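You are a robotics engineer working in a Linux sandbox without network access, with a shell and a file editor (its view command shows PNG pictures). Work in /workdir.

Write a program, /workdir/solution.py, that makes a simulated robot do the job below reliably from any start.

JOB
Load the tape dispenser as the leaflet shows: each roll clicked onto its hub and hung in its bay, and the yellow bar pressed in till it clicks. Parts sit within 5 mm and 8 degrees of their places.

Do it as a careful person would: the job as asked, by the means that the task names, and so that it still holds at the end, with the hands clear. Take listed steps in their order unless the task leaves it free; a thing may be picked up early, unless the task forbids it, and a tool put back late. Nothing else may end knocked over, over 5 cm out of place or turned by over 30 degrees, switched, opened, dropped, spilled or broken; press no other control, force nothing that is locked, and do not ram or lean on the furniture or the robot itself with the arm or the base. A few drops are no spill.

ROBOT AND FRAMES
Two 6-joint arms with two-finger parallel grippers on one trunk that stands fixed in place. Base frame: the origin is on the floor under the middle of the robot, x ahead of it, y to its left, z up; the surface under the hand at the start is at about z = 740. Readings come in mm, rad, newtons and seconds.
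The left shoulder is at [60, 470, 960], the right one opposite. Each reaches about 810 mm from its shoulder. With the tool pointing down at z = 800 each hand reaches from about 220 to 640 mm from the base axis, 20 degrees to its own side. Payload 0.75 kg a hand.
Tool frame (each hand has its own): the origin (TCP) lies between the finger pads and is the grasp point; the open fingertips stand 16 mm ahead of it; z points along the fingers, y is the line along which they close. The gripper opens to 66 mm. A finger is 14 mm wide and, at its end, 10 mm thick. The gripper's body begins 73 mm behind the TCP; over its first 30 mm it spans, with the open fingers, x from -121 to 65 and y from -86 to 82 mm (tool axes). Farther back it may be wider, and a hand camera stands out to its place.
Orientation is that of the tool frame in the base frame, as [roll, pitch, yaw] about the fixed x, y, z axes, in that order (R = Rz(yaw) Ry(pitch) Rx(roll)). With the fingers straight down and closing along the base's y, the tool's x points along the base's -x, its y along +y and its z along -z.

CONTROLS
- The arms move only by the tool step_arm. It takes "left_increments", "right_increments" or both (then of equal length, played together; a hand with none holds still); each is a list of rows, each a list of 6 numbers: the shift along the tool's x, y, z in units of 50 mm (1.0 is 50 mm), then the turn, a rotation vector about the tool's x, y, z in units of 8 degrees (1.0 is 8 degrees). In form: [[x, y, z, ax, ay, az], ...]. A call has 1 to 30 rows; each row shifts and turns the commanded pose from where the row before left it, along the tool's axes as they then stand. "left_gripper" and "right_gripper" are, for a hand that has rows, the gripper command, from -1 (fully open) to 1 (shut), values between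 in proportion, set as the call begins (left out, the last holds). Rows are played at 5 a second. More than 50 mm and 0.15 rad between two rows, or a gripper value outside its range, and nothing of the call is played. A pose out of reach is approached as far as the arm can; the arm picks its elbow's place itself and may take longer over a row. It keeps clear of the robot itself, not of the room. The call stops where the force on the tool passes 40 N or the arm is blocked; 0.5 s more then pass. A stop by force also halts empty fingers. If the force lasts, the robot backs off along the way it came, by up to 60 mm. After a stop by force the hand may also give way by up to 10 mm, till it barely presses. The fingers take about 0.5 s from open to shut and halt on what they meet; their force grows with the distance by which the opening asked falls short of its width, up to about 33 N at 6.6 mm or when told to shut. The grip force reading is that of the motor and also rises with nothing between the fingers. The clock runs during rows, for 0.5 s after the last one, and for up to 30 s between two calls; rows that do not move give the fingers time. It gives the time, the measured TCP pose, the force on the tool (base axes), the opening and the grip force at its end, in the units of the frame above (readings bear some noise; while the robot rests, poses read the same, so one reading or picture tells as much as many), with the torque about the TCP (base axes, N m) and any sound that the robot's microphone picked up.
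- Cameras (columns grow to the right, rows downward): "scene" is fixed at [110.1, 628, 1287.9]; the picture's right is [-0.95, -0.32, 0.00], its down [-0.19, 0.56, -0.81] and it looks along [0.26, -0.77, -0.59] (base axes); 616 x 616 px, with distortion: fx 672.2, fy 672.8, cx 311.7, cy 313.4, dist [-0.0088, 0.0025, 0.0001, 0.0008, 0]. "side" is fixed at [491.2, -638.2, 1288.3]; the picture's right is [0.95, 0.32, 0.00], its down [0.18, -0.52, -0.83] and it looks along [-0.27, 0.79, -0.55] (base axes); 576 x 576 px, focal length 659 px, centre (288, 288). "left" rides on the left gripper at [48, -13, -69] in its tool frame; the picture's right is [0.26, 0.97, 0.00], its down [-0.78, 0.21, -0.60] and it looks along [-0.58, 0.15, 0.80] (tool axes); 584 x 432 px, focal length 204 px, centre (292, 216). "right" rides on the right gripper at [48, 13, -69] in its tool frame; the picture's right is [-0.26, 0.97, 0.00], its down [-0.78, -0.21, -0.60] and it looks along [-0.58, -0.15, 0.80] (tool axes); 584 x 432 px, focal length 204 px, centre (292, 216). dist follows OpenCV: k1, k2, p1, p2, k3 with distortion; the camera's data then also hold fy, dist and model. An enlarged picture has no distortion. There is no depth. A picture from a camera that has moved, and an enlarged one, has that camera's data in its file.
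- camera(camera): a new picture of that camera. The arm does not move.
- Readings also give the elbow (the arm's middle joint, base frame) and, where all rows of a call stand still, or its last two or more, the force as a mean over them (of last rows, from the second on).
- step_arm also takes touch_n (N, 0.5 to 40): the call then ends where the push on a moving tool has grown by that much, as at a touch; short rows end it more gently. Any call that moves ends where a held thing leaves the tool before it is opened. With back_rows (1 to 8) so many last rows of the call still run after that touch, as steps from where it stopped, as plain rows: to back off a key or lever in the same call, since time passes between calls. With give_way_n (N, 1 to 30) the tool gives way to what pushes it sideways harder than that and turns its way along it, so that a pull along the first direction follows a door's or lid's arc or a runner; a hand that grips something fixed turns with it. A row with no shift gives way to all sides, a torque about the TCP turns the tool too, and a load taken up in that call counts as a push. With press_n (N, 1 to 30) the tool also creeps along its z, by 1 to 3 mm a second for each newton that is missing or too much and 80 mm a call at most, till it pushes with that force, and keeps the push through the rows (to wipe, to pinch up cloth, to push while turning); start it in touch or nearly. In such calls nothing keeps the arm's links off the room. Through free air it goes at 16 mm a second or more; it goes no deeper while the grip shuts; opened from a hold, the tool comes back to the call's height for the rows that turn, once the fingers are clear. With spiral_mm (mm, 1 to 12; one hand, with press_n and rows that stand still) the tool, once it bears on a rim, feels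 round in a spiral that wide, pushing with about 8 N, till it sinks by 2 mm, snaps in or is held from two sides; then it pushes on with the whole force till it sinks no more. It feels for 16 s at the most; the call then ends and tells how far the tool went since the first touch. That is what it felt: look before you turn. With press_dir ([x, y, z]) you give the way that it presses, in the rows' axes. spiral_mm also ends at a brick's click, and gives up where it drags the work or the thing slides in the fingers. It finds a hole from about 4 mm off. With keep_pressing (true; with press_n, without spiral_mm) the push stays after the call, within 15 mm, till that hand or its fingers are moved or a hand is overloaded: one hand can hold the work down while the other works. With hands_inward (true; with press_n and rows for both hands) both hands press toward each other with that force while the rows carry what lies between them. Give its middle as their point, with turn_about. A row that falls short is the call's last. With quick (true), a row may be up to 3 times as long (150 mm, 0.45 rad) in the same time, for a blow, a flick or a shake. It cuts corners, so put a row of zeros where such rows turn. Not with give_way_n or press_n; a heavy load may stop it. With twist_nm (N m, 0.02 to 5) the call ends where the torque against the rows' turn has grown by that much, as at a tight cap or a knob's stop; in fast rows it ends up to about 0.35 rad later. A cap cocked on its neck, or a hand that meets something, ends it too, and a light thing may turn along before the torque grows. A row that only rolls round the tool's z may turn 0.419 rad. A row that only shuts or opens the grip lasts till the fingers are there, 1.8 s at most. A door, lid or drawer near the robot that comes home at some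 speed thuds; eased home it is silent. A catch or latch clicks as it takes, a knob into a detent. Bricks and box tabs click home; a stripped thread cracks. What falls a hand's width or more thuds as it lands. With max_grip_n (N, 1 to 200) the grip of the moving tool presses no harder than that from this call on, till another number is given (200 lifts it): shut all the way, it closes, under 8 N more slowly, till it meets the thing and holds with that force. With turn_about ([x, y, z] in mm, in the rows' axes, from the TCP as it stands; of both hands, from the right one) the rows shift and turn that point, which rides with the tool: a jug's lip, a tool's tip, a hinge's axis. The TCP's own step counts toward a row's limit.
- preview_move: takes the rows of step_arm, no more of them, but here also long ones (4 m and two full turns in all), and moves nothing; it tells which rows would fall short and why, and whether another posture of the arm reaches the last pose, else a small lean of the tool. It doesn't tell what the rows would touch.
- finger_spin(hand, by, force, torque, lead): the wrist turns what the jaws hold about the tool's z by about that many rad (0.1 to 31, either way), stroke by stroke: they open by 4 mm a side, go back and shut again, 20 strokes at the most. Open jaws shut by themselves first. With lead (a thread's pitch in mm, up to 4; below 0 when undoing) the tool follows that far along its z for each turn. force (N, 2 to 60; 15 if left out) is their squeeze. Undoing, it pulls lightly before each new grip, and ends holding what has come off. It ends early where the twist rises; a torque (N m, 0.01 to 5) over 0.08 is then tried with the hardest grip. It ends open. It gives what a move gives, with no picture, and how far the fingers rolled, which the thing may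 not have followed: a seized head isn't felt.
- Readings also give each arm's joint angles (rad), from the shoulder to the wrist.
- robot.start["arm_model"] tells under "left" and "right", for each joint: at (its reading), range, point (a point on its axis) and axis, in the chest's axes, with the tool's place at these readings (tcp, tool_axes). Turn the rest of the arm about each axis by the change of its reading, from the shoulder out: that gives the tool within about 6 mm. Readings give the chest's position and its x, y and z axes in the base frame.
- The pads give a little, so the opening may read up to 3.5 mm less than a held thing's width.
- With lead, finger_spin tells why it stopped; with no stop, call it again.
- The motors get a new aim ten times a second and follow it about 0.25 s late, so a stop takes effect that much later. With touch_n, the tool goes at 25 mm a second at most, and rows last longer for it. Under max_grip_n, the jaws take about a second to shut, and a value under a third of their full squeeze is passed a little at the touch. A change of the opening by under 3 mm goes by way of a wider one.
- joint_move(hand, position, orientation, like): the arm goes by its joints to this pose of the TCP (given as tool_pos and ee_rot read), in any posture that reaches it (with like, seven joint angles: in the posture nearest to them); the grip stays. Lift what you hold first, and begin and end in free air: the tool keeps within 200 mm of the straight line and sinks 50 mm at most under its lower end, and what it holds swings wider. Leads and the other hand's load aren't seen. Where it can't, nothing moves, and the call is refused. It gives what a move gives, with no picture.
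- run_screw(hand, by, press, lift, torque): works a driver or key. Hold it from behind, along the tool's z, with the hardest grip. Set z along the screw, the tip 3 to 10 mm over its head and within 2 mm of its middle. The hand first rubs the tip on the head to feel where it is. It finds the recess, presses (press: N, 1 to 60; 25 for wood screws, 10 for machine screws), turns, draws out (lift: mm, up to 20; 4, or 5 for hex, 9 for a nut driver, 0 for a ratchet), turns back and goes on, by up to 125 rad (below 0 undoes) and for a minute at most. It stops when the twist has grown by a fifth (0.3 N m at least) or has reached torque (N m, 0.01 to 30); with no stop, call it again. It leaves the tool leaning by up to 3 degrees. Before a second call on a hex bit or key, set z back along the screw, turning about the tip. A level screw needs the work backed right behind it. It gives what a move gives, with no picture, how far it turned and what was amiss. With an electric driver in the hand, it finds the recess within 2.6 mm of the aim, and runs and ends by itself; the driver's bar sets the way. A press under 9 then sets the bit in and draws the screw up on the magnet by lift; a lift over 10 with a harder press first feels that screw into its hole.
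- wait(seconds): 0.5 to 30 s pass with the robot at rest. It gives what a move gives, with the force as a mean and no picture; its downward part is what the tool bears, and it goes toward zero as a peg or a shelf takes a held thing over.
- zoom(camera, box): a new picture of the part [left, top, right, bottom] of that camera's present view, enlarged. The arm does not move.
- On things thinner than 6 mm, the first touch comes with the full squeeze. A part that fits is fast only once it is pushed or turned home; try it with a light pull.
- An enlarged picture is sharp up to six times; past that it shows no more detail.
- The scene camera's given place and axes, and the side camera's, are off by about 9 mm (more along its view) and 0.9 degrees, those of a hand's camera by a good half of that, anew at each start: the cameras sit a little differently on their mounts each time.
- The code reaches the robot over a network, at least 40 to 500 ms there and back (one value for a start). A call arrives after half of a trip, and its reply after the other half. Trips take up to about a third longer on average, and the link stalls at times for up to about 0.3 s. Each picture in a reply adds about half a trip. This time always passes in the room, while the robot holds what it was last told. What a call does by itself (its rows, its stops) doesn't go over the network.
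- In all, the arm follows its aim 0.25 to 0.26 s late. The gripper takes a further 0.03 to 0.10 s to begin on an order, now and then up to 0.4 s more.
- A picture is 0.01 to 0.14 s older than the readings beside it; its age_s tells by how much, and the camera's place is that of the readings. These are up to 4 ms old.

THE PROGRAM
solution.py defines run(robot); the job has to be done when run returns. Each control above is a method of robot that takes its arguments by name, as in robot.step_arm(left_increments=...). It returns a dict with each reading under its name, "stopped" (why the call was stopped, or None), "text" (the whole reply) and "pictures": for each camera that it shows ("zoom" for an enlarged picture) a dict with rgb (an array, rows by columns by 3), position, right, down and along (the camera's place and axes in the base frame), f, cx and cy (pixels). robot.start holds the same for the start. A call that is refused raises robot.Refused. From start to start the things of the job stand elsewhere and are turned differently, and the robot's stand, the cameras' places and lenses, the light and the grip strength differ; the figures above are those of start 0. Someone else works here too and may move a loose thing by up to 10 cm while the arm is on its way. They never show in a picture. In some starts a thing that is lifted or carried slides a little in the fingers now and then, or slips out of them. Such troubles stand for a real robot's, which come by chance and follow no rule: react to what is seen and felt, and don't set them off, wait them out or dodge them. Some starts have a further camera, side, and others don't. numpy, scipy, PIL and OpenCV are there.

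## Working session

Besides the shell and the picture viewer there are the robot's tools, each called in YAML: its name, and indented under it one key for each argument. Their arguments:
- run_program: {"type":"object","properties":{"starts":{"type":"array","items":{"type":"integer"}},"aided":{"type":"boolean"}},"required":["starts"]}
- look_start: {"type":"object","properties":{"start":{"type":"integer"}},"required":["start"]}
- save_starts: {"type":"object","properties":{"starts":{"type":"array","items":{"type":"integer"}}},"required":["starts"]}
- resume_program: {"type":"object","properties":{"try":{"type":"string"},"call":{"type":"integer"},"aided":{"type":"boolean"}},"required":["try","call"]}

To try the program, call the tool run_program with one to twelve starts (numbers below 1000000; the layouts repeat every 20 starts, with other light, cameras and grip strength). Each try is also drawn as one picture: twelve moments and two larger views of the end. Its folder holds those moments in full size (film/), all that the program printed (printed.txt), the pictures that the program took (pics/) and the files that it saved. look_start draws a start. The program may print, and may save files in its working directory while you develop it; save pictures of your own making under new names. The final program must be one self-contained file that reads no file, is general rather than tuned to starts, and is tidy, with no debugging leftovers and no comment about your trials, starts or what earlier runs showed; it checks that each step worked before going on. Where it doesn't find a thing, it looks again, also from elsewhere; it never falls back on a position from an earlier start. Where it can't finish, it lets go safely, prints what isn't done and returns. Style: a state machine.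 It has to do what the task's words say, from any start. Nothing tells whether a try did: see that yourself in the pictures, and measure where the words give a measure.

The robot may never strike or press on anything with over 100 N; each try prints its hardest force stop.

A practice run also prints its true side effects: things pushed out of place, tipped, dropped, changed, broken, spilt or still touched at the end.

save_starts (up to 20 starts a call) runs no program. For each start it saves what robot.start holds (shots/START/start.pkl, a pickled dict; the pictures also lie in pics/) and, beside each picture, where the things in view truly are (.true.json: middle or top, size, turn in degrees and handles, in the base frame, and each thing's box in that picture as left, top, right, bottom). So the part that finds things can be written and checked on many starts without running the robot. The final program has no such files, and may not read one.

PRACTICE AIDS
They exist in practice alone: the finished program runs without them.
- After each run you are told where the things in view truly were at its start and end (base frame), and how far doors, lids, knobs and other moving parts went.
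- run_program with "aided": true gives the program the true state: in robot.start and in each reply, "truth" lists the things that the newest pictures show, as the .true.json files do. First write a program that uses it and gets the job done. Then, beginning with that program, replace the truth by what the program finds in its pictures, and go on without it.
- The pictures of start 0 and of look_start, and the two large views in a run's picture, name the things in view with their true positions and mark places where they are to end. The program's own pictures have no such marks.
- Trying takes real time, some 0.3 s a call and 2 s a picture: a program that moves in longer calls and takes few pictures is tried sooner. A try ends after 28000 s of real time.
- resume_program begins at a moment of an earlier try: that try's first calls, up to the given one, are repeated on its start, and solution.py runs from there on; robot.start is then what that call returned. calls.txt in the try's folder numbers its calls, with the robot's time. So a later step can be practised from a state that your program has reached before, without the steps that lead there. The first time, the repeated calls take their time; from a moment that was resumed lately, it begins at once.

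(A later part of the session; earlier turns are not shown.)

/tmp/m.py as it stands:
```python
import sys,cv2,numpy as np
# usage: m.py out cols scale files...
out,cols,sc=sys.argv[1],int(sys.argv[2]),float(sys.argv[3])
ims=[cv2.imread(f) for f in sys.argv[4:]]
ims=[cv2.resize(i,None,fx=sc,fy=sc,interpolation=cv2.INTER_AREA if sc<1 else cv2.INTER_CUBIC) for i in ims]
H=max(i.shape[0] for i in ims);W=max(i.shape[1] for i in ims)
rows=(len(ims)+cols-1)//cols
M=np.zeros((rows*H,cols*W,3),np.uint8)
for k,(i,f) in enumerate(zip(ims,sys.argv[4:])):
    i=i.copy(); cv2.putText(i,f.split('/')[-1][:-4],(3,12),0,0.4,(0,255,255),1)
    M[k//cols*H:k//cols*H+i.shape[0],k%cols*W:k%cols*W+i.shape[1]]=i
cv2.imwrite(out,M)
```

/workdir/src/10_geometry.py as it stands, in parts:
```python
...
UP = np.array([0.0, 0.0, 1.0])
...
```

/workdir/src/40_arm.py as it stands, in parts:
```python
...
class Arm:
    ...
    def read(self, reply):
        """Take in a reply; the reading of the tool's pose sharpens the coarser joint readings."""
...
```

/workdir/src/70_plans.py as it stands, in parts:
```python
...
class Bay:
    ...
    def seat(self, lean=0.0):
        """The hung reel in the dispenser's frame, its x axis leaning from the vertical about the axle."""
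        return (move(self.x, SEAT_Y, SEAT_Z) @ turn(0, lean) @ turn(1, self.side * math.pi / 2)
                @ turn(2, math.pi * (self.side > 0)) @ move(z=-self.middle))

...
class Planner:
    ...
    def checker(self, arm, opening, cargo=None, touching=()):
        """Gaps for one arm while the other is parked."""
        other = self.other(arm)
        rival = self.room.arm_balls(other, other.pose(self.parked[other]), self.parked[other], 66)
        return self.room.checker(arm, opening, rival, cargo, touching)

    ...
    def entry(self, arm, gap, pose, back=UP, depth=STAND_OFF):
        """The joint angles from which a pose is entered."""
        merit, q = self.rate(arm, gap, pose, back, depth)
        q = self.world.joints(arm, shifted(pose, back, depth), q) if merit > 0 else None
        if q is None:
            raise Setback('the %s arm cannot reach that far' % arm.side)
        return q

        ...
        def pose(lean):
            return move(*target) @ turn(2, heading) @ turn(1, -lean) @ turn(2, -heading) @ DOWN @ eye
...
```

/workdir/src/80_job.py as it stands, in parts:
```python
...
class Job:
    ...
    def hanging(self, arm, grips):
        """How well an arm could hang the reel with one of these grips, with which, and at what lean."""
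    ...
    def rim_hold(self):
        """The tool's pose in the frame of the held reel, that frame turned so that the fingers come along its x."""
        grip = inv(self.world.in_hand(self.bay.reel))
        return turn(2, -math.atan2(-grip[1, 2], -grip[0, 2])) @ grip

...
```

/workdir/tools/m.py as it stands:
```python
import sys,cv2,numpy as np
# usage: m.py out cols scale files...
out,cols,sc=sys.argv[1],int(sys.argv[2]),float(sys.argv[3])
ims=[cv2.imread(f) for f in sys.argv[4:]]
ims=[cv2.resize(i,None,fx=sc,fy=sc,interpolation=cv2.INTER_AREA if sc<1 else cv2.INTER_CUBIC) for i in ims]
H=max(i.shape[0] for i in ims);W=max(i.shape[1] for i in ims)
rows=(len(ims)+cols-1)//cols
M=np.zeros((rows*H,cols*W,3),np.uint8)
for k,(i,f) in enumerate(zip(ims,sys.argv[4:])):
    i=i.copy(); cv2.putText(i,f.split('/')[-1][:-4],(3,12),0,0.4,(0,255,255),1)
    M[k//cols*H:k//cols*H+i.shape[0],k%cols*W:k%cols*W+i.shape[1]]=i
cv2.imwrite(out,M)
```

```bash
cd /workdir && cat dev/dbg.py; cat tools/build.py tools/s.sh tools/f.sh tools/ed.py; cat dev/fake.py dev/plan_all.py; ls runs | tail -40
```

```text
# ======== development hooks ========
import pickle, time, traceback, base64, zlib, io, os
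np.set_printoptions(precision=1, suppress=True, linewidth=200)
LOG = []; OUT = open('log.txt', 'w'); D6 = np.array([1, 1, 1, 57.3, 57.3, 57.3])
def say(*a, loud=False):
    print(PROXY.n, *a, file=OUT, flush=True)
    if loud: print(PROXY.n, *a)
class Proxy:
    def __init__(s): s.n = 0; s.truth = {}; s.pic = None
    def bind(s, robot): s.robot = robot; s.start = robot.start; s.Refused = robot.Refused
    def __getattr__(s, name):
        f = getattr(s.robot, name)
        def call(**kw):
            s.n += 1
            r = f(**kw)
            for t in r.get('truth') or []: s.truth[t['name']] = t
            if r.get('pictures'): s.pic = list(r['pictures'].values())[0]
            extra = [l for l in r['text'].split('\n') if not l.startswith(('time', 'left', 'right', 'chest', 'truth', 'stops so far')) and name not in ('camera', 'zoom')]
            if r['stopped'] or extra: say('  !', name, r['stopped'], extra)
            LOG.append(('call', s.n, name, kw, {k: v for k, v in r.items() if k not in ('pictures', 'truth')}))
            return r
        return call
PROXY = Proxy()
def wrap(cls, name):
    def deco(f):
        old = getattr(cls, name)
        setattr(cls, name, lambda self, *a, **k: f(old, self, *a, **k))
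    return deco
CUR = {}
def paint(view, shape, Z, bl, col):
    if CUR.get('view') is not view:
        CUR['view'] = view; CUR['im'] = np.clip(view.rgb[..., ::-1], 0, 255).astype(np.uint8).copy()
    for u in Outline(view, shape, Z, bl, 500).pixels: cv2.circle(CUR['im'], tuple(np.round(u * 16).astype(int)), 8, col, -1, cv2.LINE_AA, 4)
    os.makedirs('ov', exist_ok=True); cv2.imwrite('ov/%03d.jpg' % PROXY.n, CUR['im'], [1, 92])
_best = best_fit
def best_fit(view, shape, expected, cov, bl):
    f = _best(view, shape, expected, cov, bl); CUR['fit'] = (f, expected, cov, bl)
    if not f.sure or CUR.get('detect'): say('    fit e%.2f c%.2f sh%.2f' % (getattr(f, 'edge', 0), getattr(f, 'colour', 0), f.share))
    if CUR.get('detect'): paint(view, shape, f.pose, bl, (0, 255, 0) if f.sure else (255, 0, 255))
    return f
@wrap(Eyes, 'track')
def _(old, s, arm, view, thing):
    s.world.surprise = -1; CUR['fit'] = None; ok = old(s, arm, view, thing)
    if CUR['fit'] is None: say('  track', arm.side[0], thing.name, 'no fit'); return ok
    f, ex, cov, bl = CUR['fit']
    say('  track', arm.side[0], thing.name, ok, 'e%.2f c%.2f sh%.2f su%.0f' % (getattr(f, 'edge', 0), getattr(f, 'colour', 0), f.share, s.world.surprise), to_twist(inv(ex) @ f.pose) * D6, 'sd', np.sqrt(np.diag(f.covariance)) * D6 if hasattr(f, 'covariance') else '')
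    paint(view, thing.shape, f.pose, bl, (0, 255, 255) if ok else (255, 0, 255))
    LOG.append(('fit', PROXY.n, arm.side, thing.name, ex, cov, f.pose, ok, [a.opening for a in s.arms], bool(thing.holder), [Z for _, Z in bl], [t.name for t in s.things if t is not thing and t.pose is not None], view.gains))
    return ok
@wrap(Eyes, 'detect')
def _(old, s, arm, view, thing, *a, **k):
    s.world.surprise = -1; CUR['detect'] = 1; ok = old(s, arm, view, thing, *a, **k); CUR['detect'] = 0
    say('  detect', arm.side[0], thing.name, ok, 'su%.0f' % s.world.surprise, to_twist(s.world.pose(thing)) * D6 if ok else '')
    return ok
@wrap(Motion, 'step')
def _(old, s, arm, goal, *a, **k):
    p0 = s.world.tool(arm)[:3, 3]
    try: return old(s, arm, goal, *a, **k)
    finally: say('    step', arm.side[0], goal[:3, 3] - p0, 'miss', arm.gap(goal, s.world.tool(arm)) * D6, 'F', arm.force, arm.opening)
@wrap(Motion, 'play')
def _(old, s, arm, *a, **k):
    try: return old(s, arm, *a, **k)
    finally:
        if CUR.get('press'): say('    press', s.world.tool(arm)[:3, 3], 'F', arm.force)
@wrap(Motion, 'press')
def _(old, s, *a, **k):
    CUR['press'] = 1
    try: return old(s, *a, **k)
    finally: CUR['press'] = 0
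@wrap(Motion, 'travel')
def _(old, s, arm, goal, *a, **k):
    n = PROXY.n; r = old(s, arm, goal, *a, **k)
    say('   travel', arm.side[0], PROXY.n - n, 'calls', np.round(goal, 2).tolist(), 'miss', (arm.q - goal) * 1e3, 'tool', s.world.tool(arm)[:3, 3]); return r
@wrap(Motion, 'grip')
def _(old, s, arm, opening, *a, **k):
    r = old(s, arm, opening, *a, **k); say('   grip', arm.side[0], round(opening, 1), '->', arm.opening); return r
class Pk(pickle.Pickler):
    def persistent_id(s, o):
        if o is PROXY: return 'robot'
        if isinstance(o, type) and o.__name__ in ('Job', 'Arm', 'Thing', 'World', 'Eyes', 'Room', 'Motion', 'Planner', 'Bay', 'Shape', 'View', 'Fit'): return o.__name__
class Upk(pickle.Unpickler):
    def persistent_load(s, k): return PROXY if k == 'robot' else globals()[k]
def _view_state(v): return {k: x for k, x in v.__dict__.items() if k in ('f', 'centre', 'size', 'gains')}
View.__getstate__ = _view_state
def checkpoint(job):
    b = io.BytesIO(); Pk(b).dump((PROXY.n, job)); os.makedirs('ck', exist_ok=True)
    open('ck/%03d_%s.pkl' % (PROXY.n, job.state), 'wb').write(zlib.compress(b.getvalue()))
NAMES = {'dispenser': 'tape dispenser', 'white roll': 'double-sided tape roll', 'kraft roll': 'kraft tape roll', 'narrow hub': 'narrow hub', 'wide hub': 'wide hub', 'bar': 'tape rest bar', 'white reel': 'narrow hub', 'kraft reel': 'wide hub'}
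def report(job):
    for t in job.things:
        tr = PROXY.truth.get(NAMES[t.name])
        if t.pose is not None:
            T = job.world.pose(t); say('  is', t.name, t.holder and t.holder.side, carry(T, t.shape.middle), np.degrees(to_angles(T)), 'truth', tr and (tr['centre'], tr.get('yaw'), tr.get('tilt')))
def hook_state(name):
    @wrap(Job, name)
    def _(old, s):
        if name == 'review': return old(s)
        checkpoint(s); t = time.process_time(); say('STATE', name, loud=LOUD)
        try: return old(s)
        except Setback as e: say('SETBACK', name, e); raise
        finally: say('  cpu %.0f' % (time.process_time() - t), getattr(s, 'note', '') or ''); s.note = None; report(s)
RESUME = None; LOUD = False
def patch(job): pass
@wrap(Eyes, 'calibrate')
def _(old, s, arm, view):
    s.world.surprise = -1; ok = old(s, arm, view); f = CUR['fit'][0]
    say('  fingers', arm.side[0], ok, 'e%.2f c%.2f su%.0f' % (getattr(f, 'edge', 0), getattr(f, 'colour', 0), s.world.surprise), s.world.state[s.world.at[arm]][24:] * D6); return ok
_optimise = optimise
def optimise(*a, **k):
    r = _optimise(*a, **k); c = r[1] if isinstance(r[1], tuple) else (r[1],)
    say('   plan %.2f %s %s' % (r[0], ''.join(x.side[0] if hasattr(x, 'side') else str(round(x)) for x in c), np.round(r[2], 2).tolist())); return r
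def run(robot):
    PROXY.bind(robot)
    for name in STATES:
        if hasattr(Job, name): hook_state(name)
    try:
        if RESUME:
            PROXY.n, job = Upk(io.BytesIO(zlib.decompress(base64.b64decode(RESUME)))).load()
        else: job = Job(PROXY)
        patch(job); job.run()
    except Exception: say(traceback.format_exc(), loud=True)
    finally: pickle.dump(LOG, open('log.pkl', 'wb'))
STATES = 'begin recover give_up survey review pick_bar set_bar press_bar pick_roll set_roll press_roll lift_reel hand_over hang_reel finish'.split()
import sys,glob,base64
# usage: build.py final | dev [extra.py] [checkpoint.pkl]
src=''.join(open(f).read() for f in sorted(glob.glob('/workdir/src/*.py')))
if sys.argv[1]=='dev':
    src+=open('/workdir/dev/dbg.py').read()
    for a in sys.argv[2:]:
        src+=open(a).read() if a.endswith('.py') else '\nRESUME = %r\n'%base64.b64encode(open(a,'rb').read())
open('/workdir/solution.py','w').write(src); compile(src,'solution.py','exec')
#!/bin/bash
# compact view of a run's log
for r in "$@"; do echo "== $r"; grep -E 'STATE|SETBACK| !|False|  fit |detect|fingers' runs/$r/log.txt | grep -v "None \['heard: snap'\]" | grep -v "None \['stops so far" | sed -E 's/ sd \[.*//; s/ +/ /g' | awk '/STATE/{printf "%s%s:%s ", (p?"":""), $1,$3; p=1; next} {if(p)print ""; p=0; print}' | cut -c1-200 | head -${N:-60}; echo; done
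#!/bin/bash
# f.sh RUN from to [keep 'is' pattern]
grep -v "stops so far" /workdir/runs/$1/log.txt | sed -E 's/ +/ /g; s/ sd \[.*//' | awk -v a=$2 -v b=$3 -v k="${4:-NONE}" '$1>=a && $1<=b && ($2!="is" || $0~k) && $2!="cpu"' | cut -c1-${W:-170} | head -${N:-50}
def sub(p,a,b,n=1):
    p='/workdir/'+p; s=open(p).read(); assert s.count(a)>=1,(p,a); s=s.replace(a,b) if n==0 else s.replace(a,b,n); open(p,'w').write(s)
def between(p,a,b,new):
    p='/workdir/'+p; s=open(p).read(); i=s.index(a); j=s.index(b,i); open(p,'w').write(s[:i]+new+s[j:])
exec(open('/workdir/dev/load.py').read())
import traceback
class Fake:
    class Refused(Exception): pass
    def __init__(s,d):
        s.start=d; s.arms={h:Arm(h,d) for h in('left','right')}; s.op={'left':65.8,'right':65.8}; s.width={'left':0,'right':0}; s.n=0
        for a in s.arms.values(): a.aim=a.q+a.droop
    def reply(s):
        r=dict(stopped=None,text='',heard=None); s.n+=1
        for h,a in s.arms.items():
            q=a.aim-a.droop; T=a.pose(q)
            r.update({h+'_joint angles':np.insert(q*a.signs,2,0),h+'_tool_pos':T[:3,3],h+'_ee_rot':to_angles(T),h+'_opening':s.op[h],h+'_force':[0,0,0]})
        return r
    def wait(s,seconds): return s.reply()
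    def joint_move(s,hand,position,orientation,like):
        a=s.arms[hand]; a.aim=np.delete(like,2)*a.signs; return s.reply()
    def step_arm(s,**k):
        for h,a in s.arms.items():
            rows=k.get(h+'_increments',[]); assert len(rows)<=30
            for r in rows:
                assert norm(r[:3])<=1 and norm(r[3:])<=1.07,r
                o=a.solve(a.pose(a.aim)@from_twist(np.array(r)*np.repeat([50,math.radians(8)],3)))
                if o: a.aim=min(o,key=lambda q:np.abs(q-a.aim).sum())
            if h+'_gripper' in k: g=k[h+'_gripper']; s.op[h]=s.width[h] if g>=1 else 33*(1-g)
        return s.reply()
Arm.PLAY=np.full(6,1e-5)
def make(s,jig=None):
    d=pickle.load(open(f'/workdir/shots/{s}/start.pkl','rb')); f=Fake(d); j=Job(f); tr=truth(s)
    for t in j.things:
        if t.name in NAMES:
            x=tr[NAMES[t.name]]; T=move(*x['centre'][:2],x['foot_top_z'][0])@turn(2,math.radians(x['yaw']))
            if jig and t.name in jig: T=move(*jig[t.name][:2])@T@turn(2,jig[t.name][2])
            j.world.put(t,T,RESTING)
    j.room.mark_out([b.hub for b in j.bays])
    j.eyes.look=lambda arm,things,*a,**k:[]
    for a in j.arms: j.eyes.view(a,d['pictures'][a.side])
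    j.inspected=True
    def push(thing,base,*a,old=j.push):
        r=old(thing,base,*a); j.world.put(thing,j.world.pose(base)@move(z=FLANGE_HIGH),RESTING); return r
    j.push=push
    def press(arm,force,depth): j.motion.clicks+=1; return True
    j.motion.press=press
    old=j.pick
    def pick(arm,gap,thing,grip,width,*a,**k): f.width[arm.side]=width; return old(arm,gap,thing,grip,width,*a,**k)
    j.pick=pick
    return j
exec(open('/workdir/dev/fake.py').read())
_opt=optimise; NOTE=[]
def optimise(*a,**k):
    r=_opt(*a,**k); c=r[1]; c=c if isinstance(c,tuple) else (c,)
    NOTE.append('%.2f %s %s'%(r[0],''.join(getattr(x,'side',None)[0] if hasattr(x,'side') else str(round(x)) for x in c),np.round(r[2],2).tolist())); return r
V='-v' in sys.argv
for s in map(int,[a for a in sys.argv[1:] if a[0]!='-']):
    j=make(s); t=time.time(); j.state='review'; line=[]
    try:
        while j.state:
            NOTE.clear(); st=j.state; j.state=getattr(j,st)()
            if NOTE and st!='review':
                if V: print('  ',st,NOTE[-1],round(time.time()-t))
                line.append(st[:6]+' '+' '.join(NOTE[-1].split()[:2]))
        r='ok'
    except Setback as e: r='FAIL %s %s %s'%(st,e,NOTE[-1:])
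    print(s,r,'|'.join(line),round(time.time()-t),j.robot.n,flush=True)
002_start5
003_start0
004_start0
004_start18
005_start0
006_start0
007_start0
008_start0
009_start0
010_start0
011_start0
012_start0
013_start0
014_start0
015_start0
016_start0
017_start1
017_start2
017_start3
017_start6
018_start1
018_start3
018_start4
018_start5
018_start6
018_start7
019_start10
019_start11
019_start12
019_start13
019_start14
019_start15
019_start16
019_start17
019_start18
019_start19
019_start8
019_start9
```

```bash
cd /workdir && ls runs/019_start12 runs/019_start12/ov | head -60; N=40 tools/s.sh runs/019_start12 | cut -c1-220
```

```text
runs/019_start12:
calls.txt
ck
film
film.png
log.pkl
log.txt
ov
pics
printed.txt
solution.py

runs/019_start12/ov:
006.jpg
007.jpg
008.jpg
009.jpg
010.jpg
011.jpg
012.jpg
013.jpg
019.jpg
020.jpg
021.jpg
022.jpg
023.jpg
024.jpg
025.jpg
026.jpg
032.jpg
033.jpg
034.jpg
035.jpg
036.jpg
037.jpg
038.jpg
039.jpg
045.jpg
046.jpg
047.jpg
048.jpg
049.jpg
050.jpg
051.jpg
052.jpg
058.jpg
059.jpg
060.jpg
061.jpg
062.jpg
063.jpg
069.jpg
070.jpg
071.jpg
072.jpg
073.jpg
079.jpg
080.jpg
081.jpg
082.jpg
== runs/019_start12
grep: runs/runs/019_start12/log.txt: No such file or directory
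```

```bash
cd /workdir && N=30 tools/s.sh 019_start12 | cut -c1-160; python tools/m.py /tmp/a.png 3 0.8 runs/019_start12/ov/{011,012,013,024,025,026}.jpg; ls runs/019_start12/pics | head -30
```

```text
== 019_start12
0:begin 
0 fingers l True e0.88 c0.81 su3 [ 2.3 -5.1 -1.7 -0.3 0.1 0.1]
0 fingers r True e0.87 c0.53 su4 [ 3.3 6.1 3.2 0.2 -0.1 -0. ]
0:survey 
6 fit e0.81 c0.68 sh0.60
6 detect r dispenser True su1 [324.4 68.7 740. -0. 0. -2.9]
7 fit e0.75 c0.88 sh1.00
7 detect r narrow hub True su2 [472.5 193.2 765. -0. 0. -0.1]
8 fit e0.82 c0.63 sh0.73
8 detect r white roll True su3 [365.5 226.8 740. 0.1 0. -0. ]
9 fit e0.78 c0.92 sh1.00
9 detect r wide hub True su1 [468.6 -87.2 765. 0. 0. -0. ]
10 fit e0.84 c0.40 sh1.00
10 detect r kraft roll True su2 [ 347.7 -117.7 740. -0.1 -0. 0. ]
11 fit e0.62 c0.34 sh0.68
12 fit e0.61 c0.32 sh0.67
13 fit e0.46 c-0.00 sh1.00
13 detect r bar False su-1 
13:survey 
24 fit e0.54 c0.07 sh0.65
25 fit e0.43 c0.13 sh0.53
26 fit e0.55 c0.15 sh0.81
26 detect l bar False su-1 
26:survey 
37 fit e0.60 c-0.02 sh1.00
38 fit e0.51 c0.06 sh1.00
39 fit e0.52 c0.07 sh0.77
39 detect r bar False su-1 
39:survey 
50 fit e0.50 c0.06 sh1.00

000_left.json
000_left.png
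000_right.json
000_right.png
000_scene.json
000_scene.png
000_side.json
000_side.png
006_right.json
006_right.png
007_zoom.json
007_zoom.png
009_zoom.json
009_zoom.png
010_zoom.json
010_zoom.png
011_zoom.json
011_zoom.png
013_zoom.json
013_zoom.png
014_zoom.json
014_zoom.png
016_zoom.json
016_zoom.png
017_zoom.json
017_zoom.png
023_left.json
023_left.png
024_zoom.json
024_zoom.png
```

View /tmp/a.png

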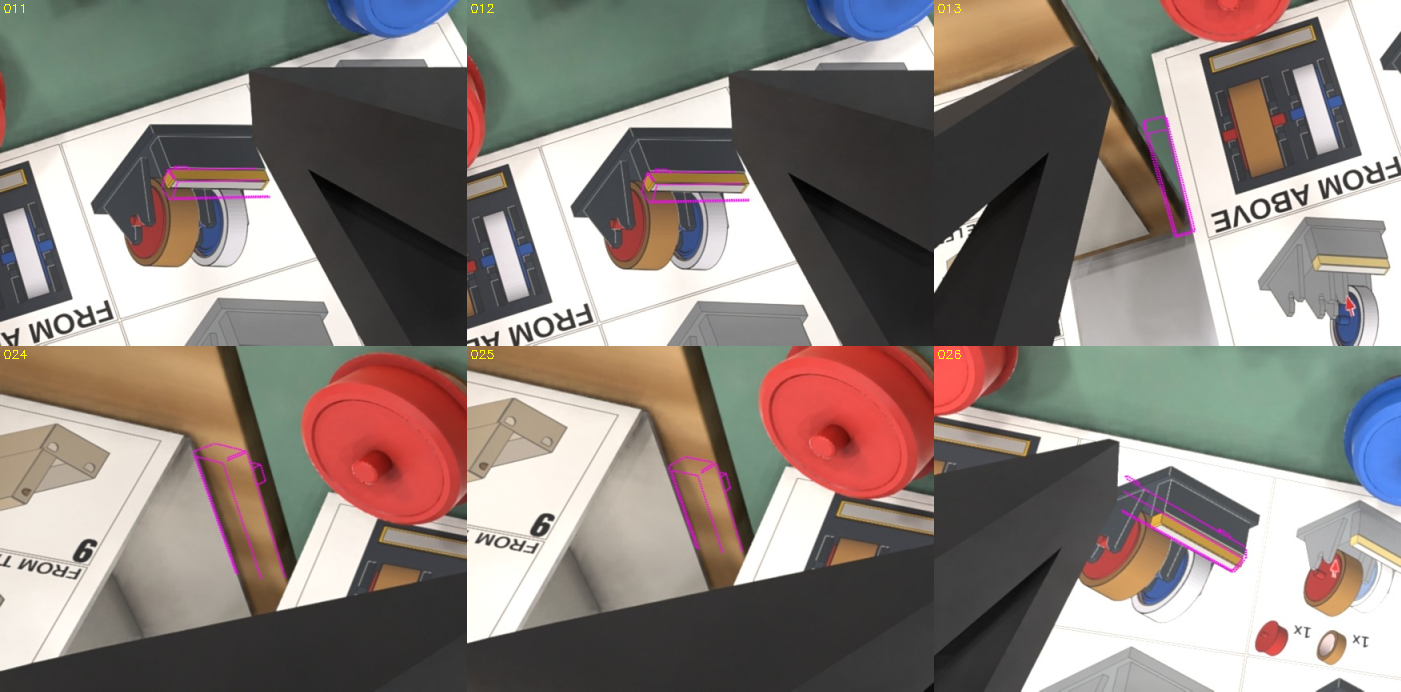

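```bash
cd /workdir && ls runs/019_start12/pics/*_{left,right}.png | head -12; python tools/m.py /tmp/a.png 3 0.9 $(ls runs/019_start12/pics/*_{left,right}.png | sort | sed -n 3,8p)
```

```text
runs/019_start12/pics/000_left.png
runs/019_start12/pics/000_right.png
runs/019_start12/pics/006_right.png
runs/019_start12/pics/023_left.png
runs/019_start12/pics/040_right.png
runs/019_start12/pics/056_left.png
runs/019_start12/pics/072_right.png
runs/019_start12/pics/086_left.png
runs/019_start12/pics/098_right.png
runs/019_start12/pics/112_left.png
runs/019_start12/pics/127_right.png
runs/019_start12/pics/140_left.png
```

View /tmp/a.png

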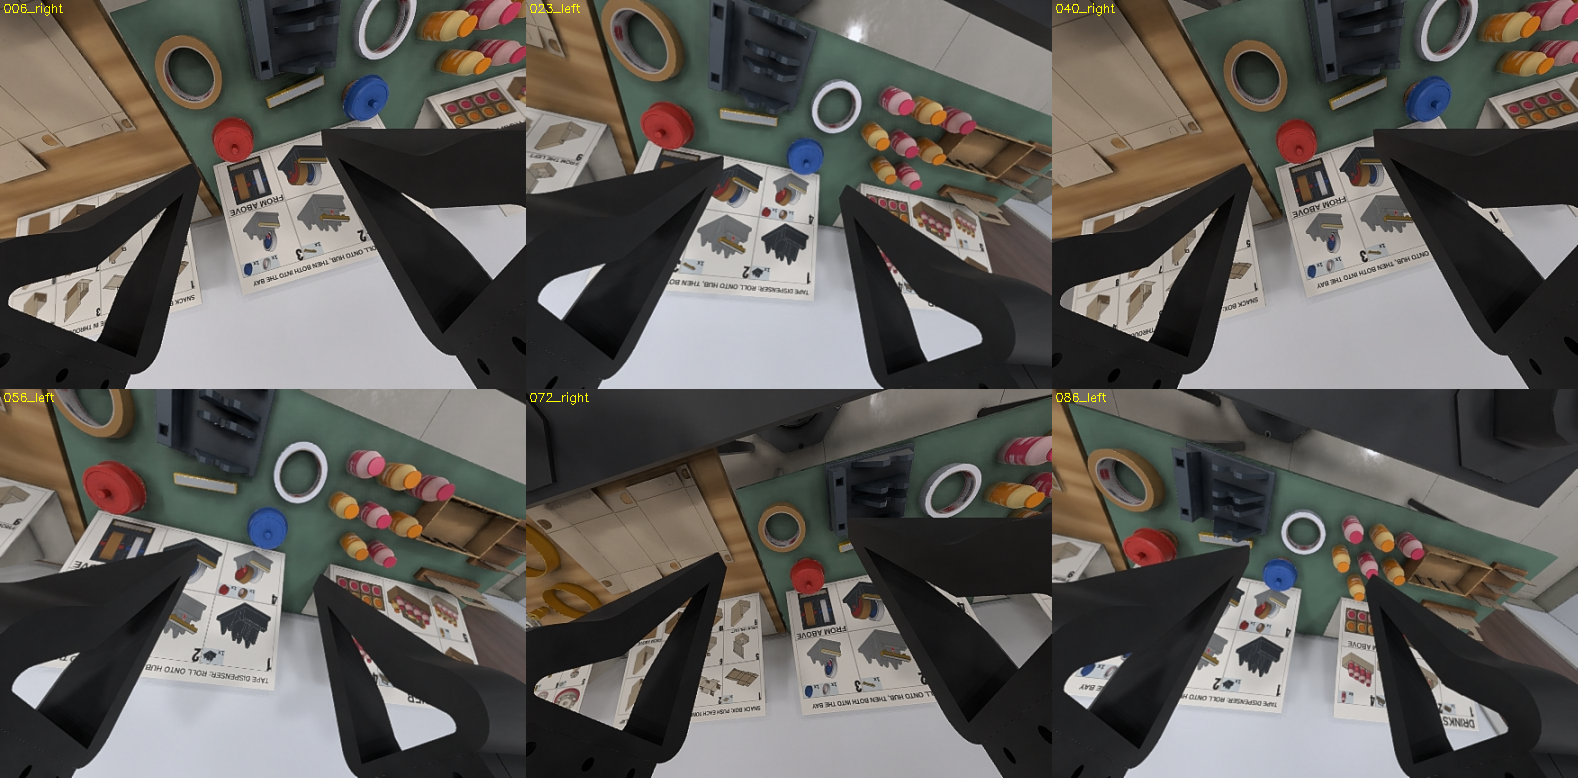

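```bash
cd /workdir && cat dev/load.py; ls runs/019_start11/ck | head -20; grep -n -i -B1 -A3 refus runs/019_start11/calls.txt | head -20; tail -3 runs/019_start11/calls.txt | cut -c1-300; N=45 tools/s.sh 019_start17 | cut -c1-170 | tail -32
```

```text
import sys,time,pickle,json,glob
exec(''.join(open(f).read() for f in sorted(glob.glob('/workdir/src/[1-8]*.py'))))
np.set_printoptions(precision=2,suppress=True,linewidth=200)
NAMES={'dispenser':'tape dispenser','white roll':'double-sided tape roll','kraft roll':'kraft tape roll','narrow hub':'narrow hub','wide hub':'wide hub','bar':'tape rest bar'}
def truth(s):
    out={}
    for f in glob.glob(f'/workdir/shots/{s%20}/pics/*.true.json'):
        for t in json.load(open(f))['things']: out[t['name']]=t
    return out
def overlay(view,items,sc=1):
    im=cv2.resize(np.clip(view.rgb[...,::-1],0,255).astype(np.uint8),None,fx=sc,fy=sc,interpolation=cv2.INTER_CUBIC)
    for shape,Z,bl in items:
        for u in Outline(view,shape,Z,bl,900).pixels: cv2.circle(im,tuple(np.round(((u+.5)*sc-.5)*16).astype(int)),10,(0,255,255),-1,cv2.LINE_AA,4)
    return im
000_begin.pkl
000_survey.pkl
011_survey.pkl
022_pick_bar.pkl
038_set_bar.pkl
043_recover.pkl
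045_survey.pkl
056_set_bar.pkl
080_pick_roll.pkl
095_set_roll.pkl
114_press_roll.pkl
132_lift_reel.pkl
147_hand_over.pkl
168_hang_reel.pkl
172_recover.pkl
173_survey.pkl
174_recover.pkl
175_survey.pkl
176_recover.pkl
177_survey.pkl
180 327.3 s step_arm
181 328.9 s step_arm
182 330.4 s step_arm
11 fit e0.83 c0.40 sh1.00
11 detect r bar True su11 [538.8 120.7 740. -0.1 -0. 97.6]
11:survey 22:pick_bar 37:set_bar 
38 fit e0.43 c-0.01 sh0.74
38 fit e0.53 c0.04 sh0.71
38 track l bar False e0.53 c0.04 sh0.71 su-1 [-13.7 14.2 -24.9 0.4 -19.3 -12.3]
38 SETBACK set_bar the bar is not where it was
38:recover 
39 ! step_arm stopped in row 1 (left hand): the held thing left the tool; the commanded pose is now the measured one ['stopped in row 1 (left hand): the held thing left t
39 SETBACK recover the right arm was stopped: stopped in row 1 (left hand): the held thing left the tool; the commanded pose is now the measured one
39:recover 41:survey 
52 fit e0.69 c0.37 sh1.00
52 detect r bar True su13 [540.1 164.2 716.7 -2.2 -2.2 90.5]
52:pick_bar 
58 fit e0.65 c0.42 sh0.92
63 SETBACK pick_bar something is in the way of the left hand
63:recover 68:survey 79:pick_bar 
85 fit e0.62 c0.44 sh0.97
85 fit e0.62 c0.42 sh0.99
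91 SETBACK pick_bar something is in the way of the left hand
91:recover 97:survey 
108 fit e0.66 c0.38 sh1.00
108:pick_bar 
114 fit e0.60 c0.46 sh0.91
114 fit e0.60 c0.40 sh1.00
118 fit e0.58 c0.64 sh0.82
118 fit e0.59 c0.63 sh0.81
120 SETBACK pick_bar something is in the way of the left hand
120:recover 126:survey 137:pick_bar 
149 SETBACK pick_bar something is in the way of the left hand
149:recover 155:survey 166:pick_bar 
```

```bash
cd /workdir && cat > dev/ck.py <<'E'
exec(open('/workdir/dev/fake.py').read())
import zlib,io
class Upk(pickle.Unpickler):
    def persistent_load(s,k): return None if k=='robot' else globals()[k]
def load(p): return Upk(io.BytesIO(zlib.decompress(open(p,'rb').read()))).load()[1]
E
cat > /tmp/r.py <<'E'
exec(open('/workdir/dev/ck.py').read())
for r,c in (('019_start11','168_hang_reel'),):
    j=load(f'/workdir/runs/{r}/ck/{c}.pkl'); arm=j.bay.reel.holder
    lean=j.hanging(arm,[j.rim_hold()])[2]
    gap=j.planner.checker(arm,j.bay.width+13,touching=[j.dispenser])
    g=j.world.pose(j.dispenser)@j.bay.seat(lean)@j.rim_hold()
    q=j.planner.entry(arm,gap,g,UP,100)
    for goal in (q,j.parked[arm]):
        print(arm.side,arm.q,goal)
        for t in np.linspace(0,1,7): print('  ',arm.pose(arm.q+(goal-arm.q)*t)[:3,3])
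E
python /tmp/r.py; tools/f.sh 019_start11 166 176; grep -h "refused" runs/019_start11/printed.txt | sort | uniq -c; python tools/m.py /tmp/a.png 3 0.8 runs/019_start17/ov/{038,052,058}.jpg runs/019_start15/ov/$(ls runs/019_start15/ov | sed -n 22p) runs/019_start11/film/$(ls runs/019_start11/film | tail -1)
```

```text
right [ 1.17  0.88  1.32 -0.02 -0.62 -1.55] [ 1.34  0.8   0.86 -0.77  1.33  1.42]
   [338.73 184.6  927.94]
   [316.18 201.06 907.07]
   [303.92 199.82 891.26]
   [303.04 183.56 885.61]
   [310.65 155.28 894.17]
   [320.78 117.77 918.63]
   [325.95  73.5  957.53]
right [ 1.17  0.88  1.32 -0.02 -0.62 -1.55] [ 0.24 -0.23  1.76  0.    1.62  0.24]
   [338.73 184.6  927.94]
   [425.76 116.48 951.92]
   [482.58  19.25 974.76]
   [502.   -94.64 997.91]
   [ 481.9  -211.17 1022.63]
   [ 425.35 -316.74 1049.85]
   [ 340. -400. 1080.]
166 step l [ 1.4 0.1 14.8] miss [-0.6 -0.8 -2. -0.1 0.2 -0. ] F [-0.6 0.5 -2.9] 23.5
167 step l [ 1.8 0.6 18.5] miss [-0.6 -0.4 2.2 -0.2 -0. -0.1] F [ 0.6 -0.5 -2.7] 23.5
168 track r white reel True e0.65 c0.58 sh0.89 su1 [-0.1 -1.3 2.3 0.2 0.6 0.1]
168 plan 0.98 0 [-0.0]
168 plan 0.76 0 [0.72]
168 STATE hang_reel
170 travel l 2 calls [-0.24, -0.23, 1.76, -0.0, 1.62, -0.24] miss [ -2.4 -12.5 4.5 0.2 -0.3 0.1] tool [ 330.2 400.8 1079.9]
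170 plan 0.76 0 [0.72]
172 SETBACK hang_reel the right arm was refused a move: it found no way there; nothing moved
172 STATE recover
173 grip l 23.4 -> 23.5
173 STATE survey
174 SETBACK survey the right arm was refused a move: it found no way there; nothing moved
174 STATE recover
175 grip l 23.4 -> 23.5
175 STATE survey
176 SETBACK survey the right arm was refused a move: it found no way there; nothing moved
176 STATE recover
     13 Setback: the right arm was refused a move: it found no way there; nothing moved.
```

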